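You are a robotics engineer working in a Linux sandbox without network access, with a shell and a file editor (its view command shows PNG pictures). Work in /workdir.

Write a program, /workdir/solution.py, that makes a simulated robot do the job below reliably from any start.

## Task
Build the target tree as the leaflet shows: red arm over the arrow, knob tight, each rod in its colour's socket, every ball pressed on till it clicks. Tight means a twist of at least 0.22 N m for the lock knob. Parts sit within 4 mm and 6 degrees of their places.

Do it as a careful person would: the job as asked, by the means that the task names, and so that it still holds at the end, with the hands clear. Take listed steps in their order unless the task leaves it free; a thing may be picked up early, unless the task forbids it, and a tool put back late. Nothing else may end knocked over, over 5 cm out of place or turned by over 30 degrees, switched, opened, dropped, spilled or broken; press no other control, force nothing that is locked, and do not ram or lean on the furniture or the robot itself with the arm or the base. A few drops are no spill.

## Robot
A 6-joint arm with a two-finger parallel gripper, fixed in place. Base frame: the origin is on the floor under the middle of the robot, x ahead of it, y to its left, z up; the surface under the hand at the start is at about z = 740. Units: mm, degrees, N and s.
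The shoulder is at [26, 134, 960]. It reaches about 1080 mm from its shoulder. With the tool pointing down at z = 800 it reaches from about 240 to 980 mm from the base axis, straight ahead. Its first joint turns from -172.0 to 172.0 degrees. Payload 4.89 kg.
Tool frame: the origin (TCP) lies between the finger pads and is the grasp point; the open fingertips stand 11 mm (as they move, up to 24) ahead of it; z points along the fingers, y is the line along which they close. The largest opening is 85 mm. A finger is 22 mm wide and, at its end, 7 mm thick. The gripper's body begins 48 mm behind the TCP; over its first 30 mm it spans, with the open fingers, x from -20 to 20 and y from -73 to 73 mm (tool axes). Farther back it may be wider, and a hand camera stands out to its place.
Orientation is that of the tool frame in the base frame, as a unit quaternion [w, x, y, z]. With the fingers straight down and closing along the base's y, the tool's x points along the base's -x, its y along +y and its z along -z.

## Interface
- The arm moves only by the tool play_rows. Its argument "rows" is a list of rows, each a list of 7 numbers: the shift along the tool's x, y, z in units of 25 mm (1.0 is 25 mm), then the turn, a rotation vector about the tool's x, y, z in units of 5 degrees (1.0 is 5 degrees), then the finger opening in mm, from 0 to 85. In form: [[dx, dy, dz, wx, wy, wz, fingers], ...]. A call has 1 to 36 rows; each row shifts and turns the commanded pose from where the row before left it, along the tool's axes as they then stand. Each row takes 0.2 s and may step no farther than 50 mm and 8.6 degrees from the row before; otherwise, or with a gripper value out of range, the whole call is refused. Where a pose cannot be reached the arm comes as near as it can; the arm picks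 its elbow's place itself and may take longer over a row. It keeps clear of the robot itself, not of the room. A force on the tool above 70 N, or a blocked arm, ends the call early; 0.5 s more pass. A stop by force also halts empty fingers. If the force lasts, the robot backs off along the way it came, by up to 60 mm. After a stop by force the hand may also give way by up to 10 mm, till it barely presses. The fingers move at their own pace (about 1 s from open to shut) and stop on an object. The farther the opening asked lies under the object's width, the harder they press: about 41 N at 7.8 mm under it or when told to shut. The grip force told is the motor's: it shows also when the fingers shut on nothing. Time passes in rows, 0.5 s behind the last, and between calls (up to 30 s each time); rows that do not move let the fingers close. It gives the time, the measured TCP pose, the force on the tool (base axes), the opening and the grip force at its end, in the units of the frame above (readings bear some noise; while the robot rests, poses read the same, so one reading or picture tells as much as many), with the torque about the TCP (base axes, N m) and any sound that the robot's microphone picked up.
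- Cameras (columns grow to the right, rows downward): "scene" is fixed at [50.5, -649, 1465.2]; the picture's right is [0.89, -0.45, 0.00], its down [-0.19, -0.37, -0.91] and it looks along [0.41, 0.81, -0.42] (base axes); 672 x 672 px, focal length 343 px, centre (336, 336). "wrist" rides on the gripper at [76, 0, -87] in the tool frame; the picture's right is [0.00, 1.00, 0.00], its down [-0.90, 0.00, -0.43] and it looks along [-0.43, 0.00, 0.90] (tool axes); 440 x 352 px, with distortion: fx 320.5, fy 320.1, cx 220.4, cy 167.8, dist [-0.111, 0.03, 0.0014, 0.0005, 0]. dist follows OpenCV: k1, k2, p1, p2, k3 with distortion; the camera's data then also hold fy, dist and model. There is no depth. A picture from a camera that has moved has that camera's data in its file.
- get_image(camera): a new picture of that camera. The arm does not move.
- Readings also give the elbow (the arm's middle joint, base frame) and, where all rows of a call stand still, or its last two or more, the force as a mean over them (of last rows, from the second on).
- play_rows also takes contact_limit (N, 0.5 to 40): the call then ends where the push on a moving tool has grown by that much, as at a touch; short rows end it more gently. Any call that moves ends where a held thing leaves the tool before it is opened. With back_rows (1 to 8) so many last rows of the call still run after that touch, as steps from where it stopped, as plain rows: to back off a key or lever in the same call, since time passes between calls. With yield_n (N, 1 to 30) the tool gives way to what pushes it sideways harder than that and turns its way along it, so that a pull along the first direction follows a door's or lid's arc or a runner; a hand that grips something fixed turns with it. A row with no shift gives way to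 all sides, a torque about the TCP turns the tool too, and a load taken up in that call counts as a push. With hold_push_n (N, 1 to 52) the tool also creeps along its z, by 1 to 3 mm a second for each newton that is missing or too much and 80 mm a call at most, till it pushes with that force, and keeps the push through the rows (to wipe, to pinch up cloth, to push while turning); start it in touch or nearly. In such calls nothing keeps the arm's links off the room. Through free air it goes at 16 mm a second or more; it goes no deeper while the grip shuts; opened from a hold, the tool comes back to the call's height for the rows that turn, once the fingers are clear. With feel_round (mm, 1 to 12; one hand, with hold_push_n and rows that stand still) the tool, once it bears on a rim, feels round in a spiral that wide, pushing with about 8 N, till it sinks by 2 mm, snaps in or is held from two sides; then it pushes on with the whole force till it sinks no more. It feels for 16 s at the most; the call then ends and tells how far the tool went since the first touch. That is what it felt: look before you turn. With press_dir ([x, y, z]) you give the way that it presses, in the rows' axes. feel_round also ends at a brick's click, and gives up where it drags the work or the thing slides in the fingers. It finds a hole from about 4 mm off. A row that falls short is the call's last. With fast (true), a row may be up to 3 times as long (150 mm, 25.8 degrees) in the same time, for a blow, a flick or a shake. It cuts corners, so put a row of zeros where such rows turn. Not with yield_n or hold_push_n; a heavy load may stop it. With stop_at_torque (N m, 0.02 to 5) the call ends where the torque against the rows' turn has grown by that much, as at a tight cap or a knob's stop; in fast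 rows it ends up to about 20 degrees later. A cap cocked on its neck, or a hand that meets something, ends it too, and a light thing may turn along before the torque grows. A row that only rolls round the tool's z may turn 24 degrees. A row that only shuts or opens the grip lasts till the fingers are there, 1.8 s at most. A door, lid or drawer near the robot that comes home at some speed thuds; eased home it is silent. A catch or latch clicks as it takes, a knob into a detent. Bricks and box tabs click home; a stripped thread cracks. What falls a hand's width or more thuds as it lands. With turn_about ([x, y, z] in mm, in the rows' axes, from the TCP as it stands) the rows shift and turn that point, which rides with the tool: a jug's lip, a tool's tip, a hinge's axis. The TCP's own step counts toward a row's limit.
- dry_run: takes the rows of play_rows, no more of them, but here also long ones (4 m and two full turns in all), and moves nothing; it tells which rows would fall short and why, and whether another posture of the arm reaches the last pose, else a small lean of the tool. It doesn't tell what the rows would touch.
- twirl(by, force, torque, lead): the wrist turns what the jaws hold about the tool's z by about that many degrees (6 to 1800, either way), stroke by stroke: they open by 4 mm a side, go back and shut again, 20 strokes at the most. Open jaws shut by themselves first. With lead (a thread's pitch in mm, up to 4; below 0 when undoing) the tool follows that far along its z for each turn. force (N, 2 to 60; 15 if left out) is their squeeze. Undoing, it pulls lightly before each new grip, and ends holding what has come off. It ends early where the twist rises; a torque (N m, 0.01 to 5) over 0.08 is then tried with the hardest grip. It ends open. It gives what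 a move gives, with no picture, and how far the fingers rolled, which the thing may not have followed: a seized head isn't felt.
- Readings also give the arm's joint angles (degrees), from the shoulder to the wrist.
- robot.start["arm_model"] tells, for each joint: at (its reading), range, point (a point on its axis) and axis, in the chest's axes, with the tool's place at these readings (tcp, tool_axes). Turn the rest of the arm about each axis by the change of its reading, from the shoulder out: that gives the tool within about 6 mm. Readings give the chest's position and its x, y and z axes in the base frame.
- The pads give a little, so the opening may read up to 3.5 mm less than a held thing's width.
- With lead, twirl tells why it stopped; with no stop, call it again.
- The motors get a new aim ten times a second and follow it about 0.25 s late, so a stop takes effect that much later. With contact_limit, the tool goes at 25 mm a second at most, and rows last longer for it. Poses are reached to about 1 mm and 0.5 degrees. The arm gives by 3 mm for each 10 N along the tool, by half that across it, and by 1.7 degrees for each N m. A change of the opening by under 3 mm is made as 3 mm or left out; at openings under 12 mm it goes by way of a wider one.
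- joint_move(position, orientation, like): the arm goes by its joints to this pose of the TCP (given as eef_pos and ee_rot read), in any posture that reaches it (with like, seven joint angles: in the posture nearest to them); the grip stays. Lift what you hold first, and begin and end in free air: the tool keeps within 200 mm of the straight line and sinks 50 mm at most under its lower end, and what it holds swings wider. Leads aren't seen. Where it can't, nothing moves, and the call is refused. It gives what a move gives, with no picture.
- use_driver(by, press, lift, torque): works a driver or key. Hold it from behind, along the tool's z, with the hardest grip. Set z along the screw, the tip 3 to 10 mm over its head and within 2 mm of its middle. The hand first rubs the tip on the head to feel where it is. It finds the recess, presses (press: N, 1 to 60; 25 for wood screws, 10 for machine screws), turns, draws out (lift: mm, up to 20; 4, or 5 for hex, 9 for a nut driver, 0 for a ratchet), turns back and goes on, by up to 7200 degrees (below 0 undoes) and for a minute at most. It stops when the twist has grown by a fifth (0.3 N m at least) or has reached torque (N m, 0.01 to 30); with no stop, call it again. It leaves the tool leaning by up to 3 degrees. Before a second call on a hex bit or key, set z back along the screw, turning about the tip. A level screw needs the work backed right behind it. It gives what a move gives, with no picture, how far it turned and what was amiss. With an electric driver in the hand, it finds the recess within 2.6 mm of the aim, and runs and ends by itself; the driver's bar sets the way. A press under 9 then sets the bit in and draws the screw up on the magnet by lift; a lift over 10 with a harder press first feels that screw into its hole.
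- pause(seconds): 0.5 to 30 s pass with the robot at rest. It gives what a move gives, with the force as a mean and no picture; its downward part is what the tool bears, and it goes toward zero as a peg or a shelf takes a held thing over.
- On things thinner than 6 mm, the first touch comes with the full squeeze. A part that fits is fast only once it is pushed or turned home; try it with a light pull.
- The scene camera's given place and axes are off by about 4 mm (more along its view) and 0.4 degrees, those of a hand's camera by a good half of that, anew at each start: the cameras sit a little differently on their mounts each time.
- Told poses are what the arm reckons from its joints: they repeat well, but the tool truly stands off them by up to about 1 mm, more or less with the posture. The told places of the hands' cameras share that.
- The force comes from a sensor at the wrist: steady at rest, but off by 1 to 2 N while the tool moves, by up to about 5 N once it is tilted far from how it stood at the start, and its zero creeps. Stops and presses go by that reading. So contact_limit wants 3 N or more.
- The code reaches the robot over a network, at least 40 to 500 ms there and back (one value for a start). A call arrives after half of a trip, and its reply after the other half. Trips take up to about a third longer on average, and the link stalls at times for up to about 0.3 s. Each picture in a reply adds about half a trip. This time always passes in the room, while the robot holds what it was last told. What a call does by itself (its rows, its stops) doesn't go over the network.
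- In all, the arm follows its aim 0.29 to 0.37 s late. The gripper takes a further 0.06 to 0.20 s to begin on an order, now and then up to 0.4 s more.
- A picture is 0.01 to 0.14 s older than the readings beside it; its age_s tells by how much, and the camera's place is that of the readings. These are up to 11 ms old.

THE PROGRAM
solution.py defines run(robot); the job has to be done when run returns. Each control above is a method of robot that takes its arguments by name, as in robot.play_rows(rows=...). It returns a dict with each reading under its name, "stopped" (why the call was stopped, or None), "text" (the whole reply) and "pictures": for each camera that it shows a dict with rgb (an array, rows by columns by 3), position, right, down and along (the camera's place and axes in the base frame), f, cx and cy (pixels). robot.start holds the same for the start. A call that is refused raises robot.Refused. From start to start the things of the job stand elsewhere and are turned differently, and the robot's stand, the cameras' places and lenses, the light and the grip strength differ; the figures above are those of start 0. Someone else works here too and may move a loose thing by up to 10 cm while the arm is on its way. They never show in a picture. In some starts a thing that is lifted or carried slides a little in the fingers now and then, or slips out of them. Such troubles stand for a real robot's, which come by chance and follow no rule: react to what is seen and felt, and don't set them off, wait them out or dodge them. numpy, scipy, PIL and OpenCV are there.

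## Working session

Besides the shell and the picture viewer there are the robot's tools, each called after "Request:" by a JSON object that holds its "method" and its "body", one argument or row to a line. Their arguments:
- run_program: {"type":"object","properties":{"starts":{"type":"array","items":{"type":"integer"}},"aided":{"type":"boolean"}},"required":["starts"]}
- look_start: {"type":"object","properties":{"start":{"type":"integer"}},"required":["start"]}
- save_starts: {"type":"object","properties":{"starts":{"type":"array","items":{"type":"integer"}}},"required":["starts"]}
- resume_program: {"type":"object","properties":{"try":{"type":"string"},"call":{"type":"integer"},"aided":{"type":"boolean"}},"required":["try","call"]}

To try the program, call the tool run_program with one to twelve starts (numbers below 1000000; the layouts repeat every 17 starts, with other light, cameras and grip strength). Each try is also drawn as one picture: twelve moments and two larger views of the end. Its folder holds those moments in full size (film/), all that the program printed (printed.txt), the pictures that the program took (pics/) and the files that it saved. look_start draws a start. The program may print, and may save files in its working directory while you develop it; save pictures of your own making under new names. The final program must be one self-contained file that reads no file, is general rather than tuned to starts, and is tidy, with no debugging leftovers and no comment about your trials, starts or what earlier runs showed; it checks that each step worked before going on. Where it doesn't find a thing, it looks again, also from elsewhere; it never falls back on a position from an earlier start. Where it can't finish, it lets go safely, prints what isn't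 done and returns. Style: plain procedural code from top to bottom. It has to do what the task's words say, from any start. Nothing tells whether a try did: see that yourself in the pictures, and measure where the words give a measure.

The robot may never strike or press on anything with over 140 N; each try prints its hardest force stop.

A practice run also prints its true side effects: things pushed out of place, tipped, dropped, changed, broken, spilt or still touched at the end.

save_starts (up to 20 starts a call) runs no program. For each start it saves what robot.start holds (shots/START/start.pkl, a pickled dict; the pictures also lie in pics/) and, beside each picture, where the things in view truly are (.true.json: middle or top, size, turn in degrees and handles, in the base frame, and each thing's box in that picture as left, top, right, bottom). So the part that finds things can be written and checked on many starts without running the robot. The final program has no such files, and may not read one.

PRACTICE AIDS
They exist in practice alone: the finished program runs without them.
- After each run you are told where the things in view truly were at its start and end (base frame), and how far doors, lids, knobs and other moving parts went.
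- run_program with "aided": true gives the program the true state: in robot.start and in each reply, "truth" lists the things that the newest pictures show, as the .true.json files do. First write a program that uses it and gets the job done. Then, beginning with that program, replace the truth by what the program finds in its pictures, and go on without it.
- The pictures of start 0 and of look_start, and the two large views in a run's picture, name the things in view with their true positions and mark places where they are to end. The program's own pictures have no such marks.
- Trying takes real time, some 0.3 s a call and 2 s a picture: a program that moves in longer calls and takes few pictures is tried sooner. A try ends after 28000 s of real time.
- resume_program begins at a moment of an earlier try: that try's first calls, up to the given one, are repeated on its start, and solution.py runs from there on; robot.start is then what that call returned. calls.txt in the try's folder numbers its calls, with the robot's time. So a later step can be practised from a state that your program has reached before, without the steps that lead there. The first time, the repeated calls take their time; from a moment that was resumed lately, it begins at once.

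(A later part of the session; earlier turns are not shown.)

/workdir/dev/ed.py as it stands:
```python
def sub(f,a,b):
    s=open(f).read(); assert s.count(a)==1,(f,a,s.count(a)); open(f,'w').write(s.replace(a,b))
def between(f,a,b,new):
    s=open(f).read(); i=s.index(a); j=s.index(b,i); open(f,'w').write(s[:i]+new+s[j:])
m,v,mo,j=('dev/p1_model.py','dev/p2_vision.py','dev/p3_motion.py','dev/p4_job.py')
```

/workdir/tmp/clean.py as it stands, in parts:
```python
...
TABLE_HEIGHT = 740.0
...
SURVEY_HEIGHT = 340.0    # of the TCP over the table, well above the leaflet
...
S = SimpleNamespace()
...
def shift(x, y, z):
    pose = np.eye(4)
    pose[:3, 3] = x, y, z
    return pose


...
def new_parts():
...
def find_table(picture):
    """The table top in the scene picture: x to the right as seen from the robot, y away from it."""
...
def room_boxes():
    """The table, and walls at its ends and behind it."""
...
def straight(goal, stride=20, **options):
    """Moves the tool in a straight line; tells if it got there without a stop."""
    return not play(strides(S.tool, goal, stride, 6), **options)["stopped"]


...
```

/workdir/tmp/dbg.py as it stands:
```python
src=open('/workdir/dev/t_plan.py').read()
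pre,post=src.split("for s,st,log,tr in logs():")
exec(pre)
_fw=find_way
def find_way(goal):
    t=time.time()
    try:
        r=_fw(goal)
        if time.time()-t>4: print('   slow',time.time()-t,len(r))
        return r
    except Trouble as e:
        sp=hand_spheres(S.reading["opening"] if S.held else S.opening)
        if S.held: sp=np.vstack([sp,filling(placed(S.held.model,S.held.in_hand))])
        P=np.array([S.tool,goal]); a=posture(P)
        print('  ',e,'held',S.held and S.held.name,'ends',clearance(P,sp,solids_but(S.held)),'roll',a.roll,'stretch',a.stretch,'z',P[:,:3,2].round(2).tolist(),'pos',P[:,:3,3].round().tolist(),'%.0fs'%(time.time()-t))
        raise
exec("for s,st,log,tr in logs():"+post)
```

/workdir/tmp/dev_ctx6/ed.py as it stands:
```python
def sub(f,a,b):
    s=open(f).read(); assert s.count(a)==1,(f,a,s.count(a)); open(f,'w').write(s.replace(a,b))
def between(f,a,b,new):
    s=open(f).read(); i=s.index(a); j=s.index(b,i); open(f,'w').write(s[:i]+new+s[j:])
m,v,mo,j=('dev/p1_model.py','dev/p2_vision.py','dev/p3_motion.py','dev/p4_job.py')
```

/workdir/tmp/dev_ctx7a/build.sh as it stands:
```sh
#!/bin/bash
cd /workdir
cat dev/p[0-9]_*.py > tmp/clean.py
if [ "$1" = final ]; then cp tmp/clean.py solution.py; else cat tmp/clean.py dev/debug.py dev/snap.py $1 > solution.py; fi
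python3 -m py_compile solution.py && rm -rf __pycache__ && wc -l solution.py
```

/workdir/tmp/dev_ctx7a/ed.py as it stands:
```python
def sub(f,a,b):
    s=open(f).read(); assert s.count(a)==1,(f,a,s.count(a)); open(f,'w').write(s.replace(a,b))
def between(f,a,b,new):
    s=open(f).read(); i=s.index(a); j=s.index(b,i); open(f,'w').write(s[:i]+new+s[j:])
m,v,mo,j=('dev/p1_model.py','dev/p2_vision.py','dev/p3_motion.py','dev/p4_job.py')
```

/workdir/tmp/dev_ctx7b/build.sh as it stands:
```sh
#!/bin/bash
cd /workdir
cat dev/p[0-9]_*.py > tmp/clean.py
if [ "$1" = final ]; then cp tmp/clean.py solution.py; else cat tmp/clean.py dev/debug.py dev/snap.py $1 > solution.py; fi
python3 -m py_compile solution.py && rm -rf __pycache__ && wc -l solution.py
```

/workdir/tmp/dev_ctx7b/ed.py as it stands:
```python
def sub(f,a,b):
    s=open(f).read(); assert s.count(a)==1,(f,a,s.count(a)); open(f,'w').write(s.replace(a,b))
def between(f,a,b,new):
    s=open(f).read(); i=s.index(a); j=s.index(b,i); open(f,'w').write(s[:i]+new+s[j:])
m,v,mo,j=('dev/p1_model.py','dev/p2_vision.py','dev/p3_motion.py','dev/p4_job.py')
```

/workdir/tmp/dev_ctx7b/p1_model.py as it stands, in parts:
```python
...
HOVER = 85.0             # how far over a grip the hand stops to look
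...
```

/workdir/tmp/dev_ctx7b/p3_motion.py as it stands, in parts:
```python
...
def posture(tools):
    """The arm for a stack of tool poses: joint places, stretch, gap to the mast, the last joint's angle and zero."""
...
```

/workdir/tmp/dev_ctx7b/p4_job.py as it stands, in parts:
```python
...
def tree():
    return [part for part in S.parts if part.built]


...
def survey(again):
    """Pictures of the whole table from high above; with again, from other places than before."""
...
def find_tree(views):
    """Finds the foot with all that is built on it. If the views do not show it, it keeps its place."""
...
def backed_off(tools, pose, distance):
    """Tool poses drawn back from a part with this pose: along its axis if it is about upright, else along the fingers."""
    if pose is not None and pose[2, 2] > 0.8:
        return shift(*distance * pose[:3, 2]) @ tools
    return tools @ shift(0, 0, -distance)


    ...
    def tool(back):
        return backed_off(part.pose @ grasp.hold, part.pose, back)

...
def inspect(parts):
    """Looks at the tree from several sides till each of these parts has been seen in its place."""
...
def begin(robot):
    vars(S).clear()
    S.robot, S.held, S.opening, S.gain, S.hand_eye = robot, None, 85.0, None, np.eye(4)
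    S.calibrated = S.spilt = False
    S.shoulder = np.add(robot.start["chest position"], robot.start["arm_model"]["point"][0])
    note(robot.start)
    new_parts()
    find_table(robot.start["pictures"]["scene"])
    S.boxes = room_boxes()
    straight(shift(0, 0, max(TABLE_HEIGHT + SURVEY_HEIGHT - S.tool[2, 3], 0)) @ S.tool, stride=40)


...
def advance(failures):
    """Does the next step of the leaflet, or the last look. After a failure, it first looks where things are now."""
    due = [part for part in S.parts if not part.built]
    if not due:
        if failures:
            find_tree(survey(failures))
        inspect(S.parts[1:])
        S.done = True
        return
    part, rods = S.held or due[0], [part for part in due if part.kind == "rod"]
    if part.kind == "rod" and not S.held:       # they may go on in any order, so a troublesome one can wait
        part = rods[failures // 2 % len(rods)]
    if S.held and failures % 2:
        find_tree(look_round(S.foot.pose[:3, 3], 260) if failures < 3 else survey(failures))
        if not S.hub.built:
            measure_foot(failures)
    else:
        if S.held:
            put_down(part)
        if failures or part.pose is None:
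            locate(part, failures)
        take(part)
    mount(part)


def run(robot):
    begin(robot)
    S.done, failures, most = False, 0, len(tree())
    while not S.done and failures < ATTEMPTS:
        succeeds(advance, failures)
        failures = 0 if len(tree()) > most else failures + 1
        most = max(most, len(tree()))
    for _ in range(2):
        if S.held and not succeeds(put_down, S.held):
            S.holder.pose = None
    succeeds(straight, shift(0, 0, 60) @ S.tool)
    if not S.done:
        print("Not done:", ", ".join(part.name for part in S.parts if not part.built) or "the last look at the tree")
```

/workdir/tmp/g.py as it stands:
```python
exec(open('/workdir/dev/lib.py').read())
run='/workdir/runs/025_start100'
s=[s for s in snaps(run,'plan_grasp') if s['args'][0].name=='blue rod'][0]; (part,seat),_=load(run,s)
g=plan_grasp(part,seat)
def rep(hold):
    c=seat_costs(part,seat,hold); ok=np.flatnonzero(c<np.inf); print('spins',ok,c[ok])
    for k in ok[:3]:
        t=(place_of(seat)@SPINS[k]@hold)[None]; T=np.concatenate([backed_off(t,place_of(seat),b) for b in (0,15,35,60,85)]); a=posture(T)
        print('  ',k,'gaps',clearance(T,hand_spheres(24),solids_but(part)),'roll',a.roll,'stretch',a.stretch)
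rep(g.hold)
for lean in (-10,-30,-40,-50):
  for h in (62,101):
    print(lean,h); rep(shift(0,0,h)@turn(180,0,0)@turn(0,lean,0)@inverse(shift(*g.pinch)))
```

```bash
cd /workdir && python3 - <<'EOF'
exec(open('dev/ed.py').read())
between(j,'''    arm = posture(tools)
    costs = np.maximum(10 - gaps''','''    return np.where(gaps > 2''','''    arm, raised = posture(tools), posture(backed_off(tools, pose, HOVER))
    strain = np.maximum(abs(arm.stretch - 550), abs(raised.stretch - 550))      # near its full stretch, or folded up
    costs = np.maximum(10 - gaps, 0) ** 2 / 8 + (arm.roll / 100) ** 2 + np.clip(strain - 230, 0, 40) ** 2 / 150
''')
EOF
OMP_NUM_THREADS=1 python3 tmp/g.py | head -3; OMP_NUM_THREADS=1 timeout 550 python3 tmp/dbg.py 0 2>&1 | sed 's/,b1[025]//g;s/,c0//g' | cut -c1-200
```

```text
spins [ 2  3  4  5  6  7  8  9 10 11 12] [5.75 1.08 0.07 0.03 0.   0.   0.02 0.06 0.12 0.26 2.49]
   2 gaps [18.85 29.76 45.94 56.79 56.69] roll [50.53 50.75 51.03 51.37 51.71] stretch [755.43 764.4  776.66 792.45 808.72]
   3 gaps [17.51 28.66 45.55 60.85 67.84] roll [38.51 38.73 39.02 39.37 39.72] stretch [738.33 747.33 759.64 775.5  791.84]
17 hu:0 lo:0,c1 la:-0,b20 gr:-10 bl:-10 or:-0 ye:0 re:-0 ba:-0 ba:0 ba:-0 ba:0 ba:-20 7s
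18 hu:0 lo:0,c1 la:-0,b20 gr:-30 bl:-10 or:-10 ye:0 re:-0 ba:0 ba:0 ba:-10,c3 ba:0 ba:-40,b14 10s
19 hu:0 lo:0,c1 la:-0,b20 gr:0 bl:0 or:0 ye:0,c1 re:0 ba:-0 ba:0,c1 ba:-0 ba:0 ba:-10 8s
20 hu:-0 lo:0,c1 la:0,b20 gr:0 bl:-20 or:-10 ye:0 re:0 ba:0 ba:0 ba:0 ba:-10,c2 ba:-40 8s
21 hu:-0 lo:0,c1 la:-0,b20 gr:0 bl:0 or:0,c2 ye:0 re:0 ba:0 ba:0 ba:-20,c1 ba:-20 ba:0 7s
22 hu:0 lo:0,c1 la:0,b20 gr:0 bl:10 or:0 ye:0 re:0 ba:0 ba:-0 ba:-0 ba:10,c1 ba:-10 8s
23 hu:0 lo:-0,c1 la:0,b20 gr:-20 bl:0 or:0 ye:-10 re:-0 ba:-10 ba:-10,c2 ba:0 ba:0 ba:-30,b14 10s
24 hu:-0 lo:-0,c1 la:0,b20 gr:-10 bl:-0 or:-20,c2 ye:0 re:0 ba:-30,b14 ba:0 ba:-30,b14,c1 ba:-0 ba:-20 14s
25 hu:0 lo:0,c1 la:0,b20 gr:-10 bl:-0 or:0 ye:0,c1 re:-0 ba:0 ba:-10 ba:0 ba:-0 ba:-20 7s
26 hu:0 lo:0,c1 la:-0,b20 gr:0 bl:-10 or:0 ye:0 re:0 ba:0 ba:0 ba:-10 ba:0 ba:-30,b14 7s
28 hu:0 lo:0,c1 la:0,b20 gr:0 bl:0 or:0 ye:0 re:0 ba:0 ba:0 ba:-0 ba:-10 ba:-30,b14,c1 6s
29 hu:-0 lo:-0,c1 la:-10,b20 gr:0 bl:-20,c1 or:0 ye:0 re:0 ba:0 ba:0 ba:0 ba:-30,b14,c1 ba:0 9s
31 hu:-0 lo:-0,c1 la:-40,b16 gr:0 bl:-30 or:-10 ye:0 re:0 ba:-10 ba:-0 ba:0 ba:-40,b14 ba:0 10s
32 hu:-0 lo:0,c1 la:-0,b20 gr:0 bl:-30 or:0 ye:0 re:-10,c2 ba:-20 ba:0 ba:-0 ba:-30,b14,c2 ba:-20 12s
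33 hu:0 lo:0,c1 la:0,b20 gr:0 bl:0 or:0 ye:0 re:-20,c2 ba:-20,c2 ba:0 ba:0 ba:-0 ba:-0 14s
```

```bash
cd /workdir && python3 - <<'EOF'
exec(open('dev/ed.py').read())
sub(j,'''    S.calibrated = S.spilt = False
''','''    S.table, S.calibrated, S.spilt, S.done = None, False, False, False
''')
sub(j,'''    new_parts()
    find_table(robot.start["pictures"]["scene"])
    S.boxes = room_boxes()
    straight(shift(0, 0, max(TABLE_HEIGHT + SURVEY_HEIGHT - S.tool[2, 3], 0)) @ S.tool, stride=40)
''','''    new_parts()
''')
sub(j,'''    due = [part for part in S.parts if not part.built]
    if not due:
        if failures:
            find_tree(survey(failures))
        inspect(S.parts[1:])
''','''    if S.table is None:
        straight(shift(0, 0, max(TABLE_HEIGHT + SURVEY_HEIGHT - S.tool[2, 3], 0)) @ S.tool, stride=40)
        find_table(S.robot.get_image(camera="scene")["pictures"]["scene"])
        S.boxes = room_boxes()
    due = [part for part in S.parts if not part.built]
    if not due:
        if failures:
            find_tree(survey(failures))
        inspect([part for part in S.parts if part.kind == "ball"])      # they rest on all the other parts
''')
sub(j,'''    S.done, failures, most = False, 0, len(tree())
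''','''    failures, most = 0, len(tree())
''')
EOF
tail -75 dev/p4_job.py; awk 'length>125{print FILENAME": "FNR": "length}' dev/p[0-9]_*.py; dev/build.sh; python3 -m pyflakes tmp/clean.py
```

```text
    if part.kind == "rod":      # its weight leans it outward in its socket
        part.pose = part.pose @ shift(0, 0, 10) @ turn(0, 1, 0) @ shift(0, 0, -10)
    view = look()
    follow_carrier(seat, view)
    if not in_place(part, view):
        inspect([part])


# ---------------------------------------------------------------- the job

def begin(robot):
    vars(S).clear()
    S.robot, S.held, S.opening, S.gain, S.hand_eye = robot, None, 85.0, None, np.eye(4)
    S.table, S.calibrated, S.spilt, S.done = None, False, False, False
    S.shoulder = np.add(robot.start["chest position"], robot.start["arm_model"]["point"][0])
    note(robot.start)
    new_parts()


def succeeds(step, *arguments):
    """Does a step. If it fails, says why and lifts the hand off whatever it is at."""
    try:
        step(*arguments)
        return True
    except (Trouble, S.robot.Refused) as trouble:
        print(trouble)
    try:
        straight(shift(0, 0, 40) @ S.tool, stride=8, contact_limit=15)
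    except (Trouble, S.robot.Refused) as trouble:
        print(trouble)
    return False


def advance(failures):
    """Does the next step of the leaflet, or the last look. After a failure, it first looks where things are now."""
    if S.table is None:
        straight(shift(0, 0, max(TABLE_HEIGHT + SURVEY_HEIGHT - S.tool[2, 3], 0)) @ S.tool, stride=40)
        find_table(S.robot.get_image(camera="scene")["pictures"]["scene"])
        S.boxes = room_boxes()
    due = [part for part in S.parts if not part.built]
    if not due:
        if failures:
            find_tree(survey(failures))
        inspect([part for part in S.parts if part.kind == "ball"])      # they rest on all the other parts
        S.done = True
        return
    part, rods = S.held or due[0], [part for part in due if part.kind == "rod"]
    if part.kind == "rod" and not S.held:       # they may go on in any order, so a troublesome one can wait
        part = rods[failures // 2 % len(rods)]
    if S.held and failures % 2:
        find_tree(look_round(S.foot.pose[:3, 3], 260) if failures < 3 else survey(failures))
        if not S.hub.built:
            measure_foot(failures)
    else:
        if S.held:
            put_down(part)
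        if failures or part.pose is None:
            locate(part, failures)
        take(part)
    mount(part)


def run(robot):
    begin(robot)
    failures, most = 0, len(tree())
    while not S.done and failures < ATTEMPTS:
        succeeds(advance, failures)
        failures = 0 if len(tree()) > most else failures + 1
        most = max(most, len(tree()))
    for _ in range(2):
        if S.held and not succeeds(put_down, S.held):
            S.holder.pose = None
    succeeds(straight, shift(0, 0, 60) @ S.tool)
    if not S.done:
        print("Not done:", ", ".join(part.name for part in S.parts if not part.built) or "the last look at the tree")
dev/p1_model.py: 216: 127
dev/p4_job.py: 22: 127
dev/p4_job.py: 195: 130
dev/p4_job.py: 276: 127
1618 solution.py
python3.13: No module named pyflakes
```

```bash
cd /workdir && cat dev/build.sh && wc -l dev/p*.py solution.py && ls runs | tail -30
```

```text
#!/bin/bash
cd /workdir
cat dev/p[0-9]_*.py > tmp/clean.py
if [ "$1" = final ]; then cp tmp/clean.py solution.py; else cat tmp/clean.py dev/debug.py dev/snap.py $1 > solution.py; fi
python3 -m py_compile solution.py && rm -rf __pycache__ && wc -l solution.py
   247 dev/p1_model.py
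   448 dev/p2_vision.py
   203 dev/p3_motion.py
   626 dev/p4_job.py
  1618 solution.py
  3142 total
022_start81
022_start82
023_start56
023_start73
023_start75
023_start80
024_start73
024_start83
024_start84
024_start85
024_start86
024_start87
024_start88
024_start89
024_start90
024_start91
024_start92
024_start93
025_start100
025_start101
025_start102
025_start103
025_start104
025_start92
025_start94
025_start95
025_start96
025_start97
025_start98
025_start99
```

```bash
cd /workdir && cat dev/p1_model.py
```

```text
"""Builds the target tree: hub, lock knob, large ball, five rods, five small balls.

The parts are modelled as cylinders and spheres. They are found by colour in the wrist
camera's pictures and measured by fitting their outlines, on the table, in the fingers
and on the tree. The same models keep the hand and the arm clear of things.
Lengths are in mm, angles in degrees, and a pose is a 4x4 matrix.
"""
from itertools import product
from types import SimpleNamespace

import cv2
import numpy as np
from scipy.spatial.transform import Rotation

# What a pixel shows. The five colours stand in the order of the hub's sockets.
RED, BLUE, YELLOW, GREEN, ORANGE, TABLE, GREY, BLACK = range(8)
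HUES = {RED: (-25, 12, 0.42), BLUE: (203, 255, 0.35), YELLOW: (34, 70, 0.42),      # from, to, least saturation
        GREEN: (90, 155, 0.26), ORANGE: (12, 34, 0.45)}
LIKENESS = np.array([[1, -0.5, -0.5], [0, -1, 1], [0.5, 0.5, -1], [0, 1, -1], [1, 0, -1],  # RGB sums that are high
                     [-1, 0.5, 0.5], [0, 0, 0], [-0.2, -0.2, -0.2]])                       # on each label
COLOUR_NAMES = ("red", "blue", "yellow", "green", "orange")
TABLE_RGB = np.array([0.63, 1.0, 1.0])
TABLE_HEIGHT = 740.0

ROD_LENGTHS = (68.0, 113.0, 83.0, 128.0, 98.0)
SOCKET_TILT = 28.0
PIN_LENGTH = 20.3
HUB_SEAT = 45.0          # heights over the foot's underside
KNOB_SEAT = 77.0
POST_TOP = 87.0
FOOT_TOP = 17.5
HOLES = range(-90, 91, 45)      # along the rod holder

SURVEY_HEIGHT = 340.0    # of the TCP over the table, well above the leaflet
HOVER = 85.0             # how far over a grip the hand stops to look
KNOB_TORQUE = 0.3        # N m, with some margin over what counts as tight
ATTEMPTS = 10            # for each part

# Angles of the first joint, and how far the upper arm may rise there before it leans on the robot's mast.
STEEPEST = (15, 30, 50, 70, 90), (122, 110, 105, 105, 98)

UP = np.array([0.0, 0.0, 1.0])
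STILL = np.zeros(6)

# What is known about the robot and the table; filled in by begin().
S = SimpleNamespace()


class Trouble(Exception):
    """A step did not work out; the text says what was seen or felt."""


# ---------------------------------------------------------------- geometry

def length(v):
    return np.linalg.norm(v, axis=-1)


def unit(v):
    return v / (length(v)[..., None] + 1e-12)


def shift(x, y, z):
    pose = np.eye(4)
    pose[:3, 3] = x, y, z
    return pose


def turn(x, y, z):
    """The turn by a rotation vector."""
    pose = np.eye(4)
    pose[:3, :3] = Rotation.from_rotvec([x, y, z], degrees=True).as_matrix()
    return pose


SPINS = np.array([turn(0, 0, angle) for angle in range(0, 360, 10)])


def twist(values):
    return shift(*values[:3]) @ turn(*values[3:6])


def inverse(pose):
    return np.linalg.inv(pose)


def step_between(start, end):
    """Shift and rotation vector from one pose to another, in the first one's axes."""
    change = inverse(start) @ end
    return np.r_[change[:3, 3], Rotation.from_matrix(change[:3, :3]).as_rotvec(degrees=True)]


def apply(poses, points):
    """Points carried by one pose, or by each of a stack of poses."""
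    return points @ np.swapaxes(poses[..., :3, :3], -1, -2) + poses[..., None, :3, 3]


def heading(v):
    return np.degrees(np.arctan2(v[..., 1], v[..., 0]))


def angle_between(u, v):
    return np.degrees(np.arccos(np.clip(u @ v, -1, 1)))


# ---------------------------------------------------------------- models
# A solid is a row: centre (3), axis (3), radius, half length (0 for a sphere), colour,
# and whether its outline is true enough to measure by.

def cylinder(low, high, radius, colour, exact=True):
    return np.array([[0, 0, (low + high) / 2, 0, 0, 1, radius, (high - low) / 2, colour, exact]], float)


def sphere(height, radius, colour):
    return np.array([[0, 0, height, 0, 0, 0, radius, 0, colour, True]], float)


def placed(solids, pose):
    return np.column_stack([apply(pose, solids[:, :3]), solids[:, 3:6] @ pose[:3, :3].T, solids[:, 6:]])


def filling(solids):
    """Spheres (x, y, z, radius) that roughly fill the solids."""
    spheres = []
    for solid in solids:
        span = max(solid[7] - solid[6] / 2, 0)
        spheres += [np.r_[solid[:3] + step * solid[3:6], solid[6]]
                    for step in np.linspace(-span, span, int(np.ceil(span / solid[6])) + 1)]
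    return np.array(spheres)


def socket_mouth(colour):
    """A socket's mouth in the hub's frame, z out of the socket and x away from the hub."""
    return turn(0, 0, 72 * colour) @ shift(49.4, 0, 29.5) @ turn(0, SOCKET_TILT, 0)


def foot_model():
    """The foot, with x along its arrow."""
    return np.vstack([cylinder(2, 14.5, 60, GREY), cylinder(14.5, FOOT_TOP, 57, GREY, False),
                      cylinder(FOOT_TOP, 44.1, 12.2, GREY), cylinder(44.1, 57, 7.5, GREY, False),
                      cylinder(57, 84.7, 4.15, GREY),
                      placed(cylinder(FOOT_TOP, FOOT_TOP + 0.2, 5, RED, False), shift(26, 0, 0))])


def hub_model():
    """The hub, with x along its red arm."""
    solids = [cylinder(0, 30.8, 16, GREY), cylinder(30.8, 30.9, 4.35, BLACK)]
    for colour in HUES:
        socket = np.vstack([cylinder(-6.9, -1, 8.55, colour), cylinder(-1, -0.9, 4.05, BLACK),
                            cylinder(-25, -6.9, 7, BLACK, False)])
        arm = turn(0, 0, 72 * colour) @ shift(0, 0, 4.5) @ turn(0, 90, 0)
        solids += [placed(socket, socket_mouth(colour)), placed(cylinder(16, 48, 5, GREY, False), arm)]
    return np.vstack(solids)


def knob_model():
    return np.vstack([cylinder(0, 12, 9, RED), cylinder(12, 29.5, 14, RED), cylinder(29.5, 39.2, 7, RED),
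                      cylinder(39.2, 40, 6, RED, False), cylinder(40, 46.4, 4, GREY)])


def rod_model(colour):
    top = ROD_LENGTHS[colour]
    return np.vstack([cylinder(0, 23.3, 4, GREY), cylinder(23.3, 42.9, 6.7, colour), cylinder(42.9, 46, 3.85, BLACK, False),
                      cylinder(46, top - 16.1, 3.85, BLACK), cylinder(top - 16.1, top - 9.1, 5.4, GREY),
                      cylinder(top - 9.1, top - 1.4, 2.95, GREY)])


def ball_model(radius, collar):
    return np.vstack([sphere(radius + 7, radius, GREY), cylinder(0.5, 10, collar, BLACK)])


def new_part(name, kind, model, marks=(), stands_at=0, **details):
    """marks: (colour, point) pairs that it is spotted by. stands_at: how far over the table it stands at first.

    Among the details, it is best gripped at one of the heights in grips, with the fingertips bite
    beyond that, and the fingers then stand apart by something within widths. leeway is the extra
    room that the fingers need beside it once they have touched something there.
    """
    return SimpleNamespace(name=name, kind=kind, model=model, marks=marks, stands_at=stands_at, pose=None,
                           built=False, clicked=False, leeway=0, **details)


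def new_seat(carrier, pose, depth):
    """A place for a part in the frame of its carrier, depth below where the two first touch."""
    return SimpleNamespace(carrier=carrier, pose=pose, depth=depth)


def place_of(seat):
    return seat.carrier.pose @ seat.pose


def new_ball(name, radius, collar, carrier, height):
    return new_part(name, "ball", ball_model(radius, collar), [(GREY, (0, 0, radius + 7))], widths=(2 * radius,),
                    grips=(radius + 7,), bite=radius + 2.5, seat=new_seat(carrier, shift(0, 0, height), 8))


def new_rod(colour):
    top = ROD_LENGTHS[colour]
    lowest = max(top - 51, 39)
    return new_part(COLOUR_NAMES[colour] + " rod", "rod", rod_model(colour), [(colour, (0, 0, 33))], 4, widths=(8, 14),
                    grips=(lowest, lowest + 4, *np.arange(top - 12, 30, -12)), bite=12,
                    seat=new_seat(S.hub, socket_mouth(colour) @ shift(0, 0, -PIN_LENGTH), PIN_LENGTH))


def new_parts():
    holes = np.vstack([placed(cylinder(24, 24.1, 4.35, BLACK), shift(x, 0, 0)) for x in HOLES])
    S.holder = new_part("rod holder", "holder", holes)
    S.foot = new_part("foot", "foot", foot_model(), [(RED, (26, 0, FOOT_TOP))])
    S.hub = new_part("hub", "hub", hub_model(), [(colour, socket_mouth(colour)[:3] @ (0, 0, -3, 1)) for colour in HUES],
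                     widths=(32,), grips=(24,), bite=10, seat=new_seat(S.foot, shift(0, 0, HUB_SEAT), POST_TOP - HUB_SEAT))
    S.knob = new_part("lock knob", "knob", knob_model(), [(RED, (0, 0, 22))], widths=(28,), grips=(21,), bite=10,
                      seat=new_seat(S.foot, shift(0, 0, KNOB_SEAT), POST_TOP - KNOB_SEAT))
    large_ball = new_ball("large ball", 17, 8.5, S.knob, 40)
    colours = np.argsort(ROD_LENGTHS)
    rods = [new_rod(colour) for colour in colours]
    balls = [new_ball("ball for the " + rod.name, 12.5, 7, rod, ROD_LENGTHS[colour] - 8) for rod, colour in zip(rods, colours)]
    S.parts = [S.foot, S.hub, S.knob, large_ball, *rods[::-1], *balls]      # in the order of the leaflet
    S.foot.built = True


def box(pose, size):
    return SimpleNamespace(pose=pose, half=np.array(size, float) / 2)


def fingertip(opening):
    """How far the fingertips stand ahead of the TCP."""
    return np.sqrt(57.0 ** 2 - (opening / 2 - 5) ** 2) - 33


def finger_boxes(tool, opening):
    """The fingers, as far as they hide things from the wrist camera."""
    gap, tip = opening / 2, fingertip(opening)
    return [box(tool @ shift(0, side * (gap + y), tip + z), size) for side in (-1, 1)
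            for y, z, size in ((5.5, -19, (24, 11, 40)), (12, -33, (26, 20, 30)), (20, -60, (42, 44, 44)))]


def distances(points, solids, boxes):
    """How far each point is from the nearest solid or box; below 0 inside it."""
    centre, axis, radius, half = solids[:, :3], solids[:, 3:6], solids[:, 6], solids[:, 7]
    along = points @ axis.T - (centre * axis).sum(1)
    square = (points ** 2).sum(1)[:, None] - 2 * points @ centre.T + (centre ** 2).sum(1)
    side, end = np.sqrt(np.maximum(square - along ** 2, 0)) - radius, np.where(half > 0, abs(along) - half, -radius)
    nearest = np.where((side > 0) & (end > 0), np.hypot(side, end), np.maximum(side, end)).min(1, initial=1e3)
    for block in boxes:
        beyond = abs((points - block.pose[:3, 3]) @ block.pose[:3, :3]) - block.half
        nearest = np.minimum(nearest, length(np.maximum(beyond, 0)) + np.minimum(beyond.max(1), 0))
    return nearest
```

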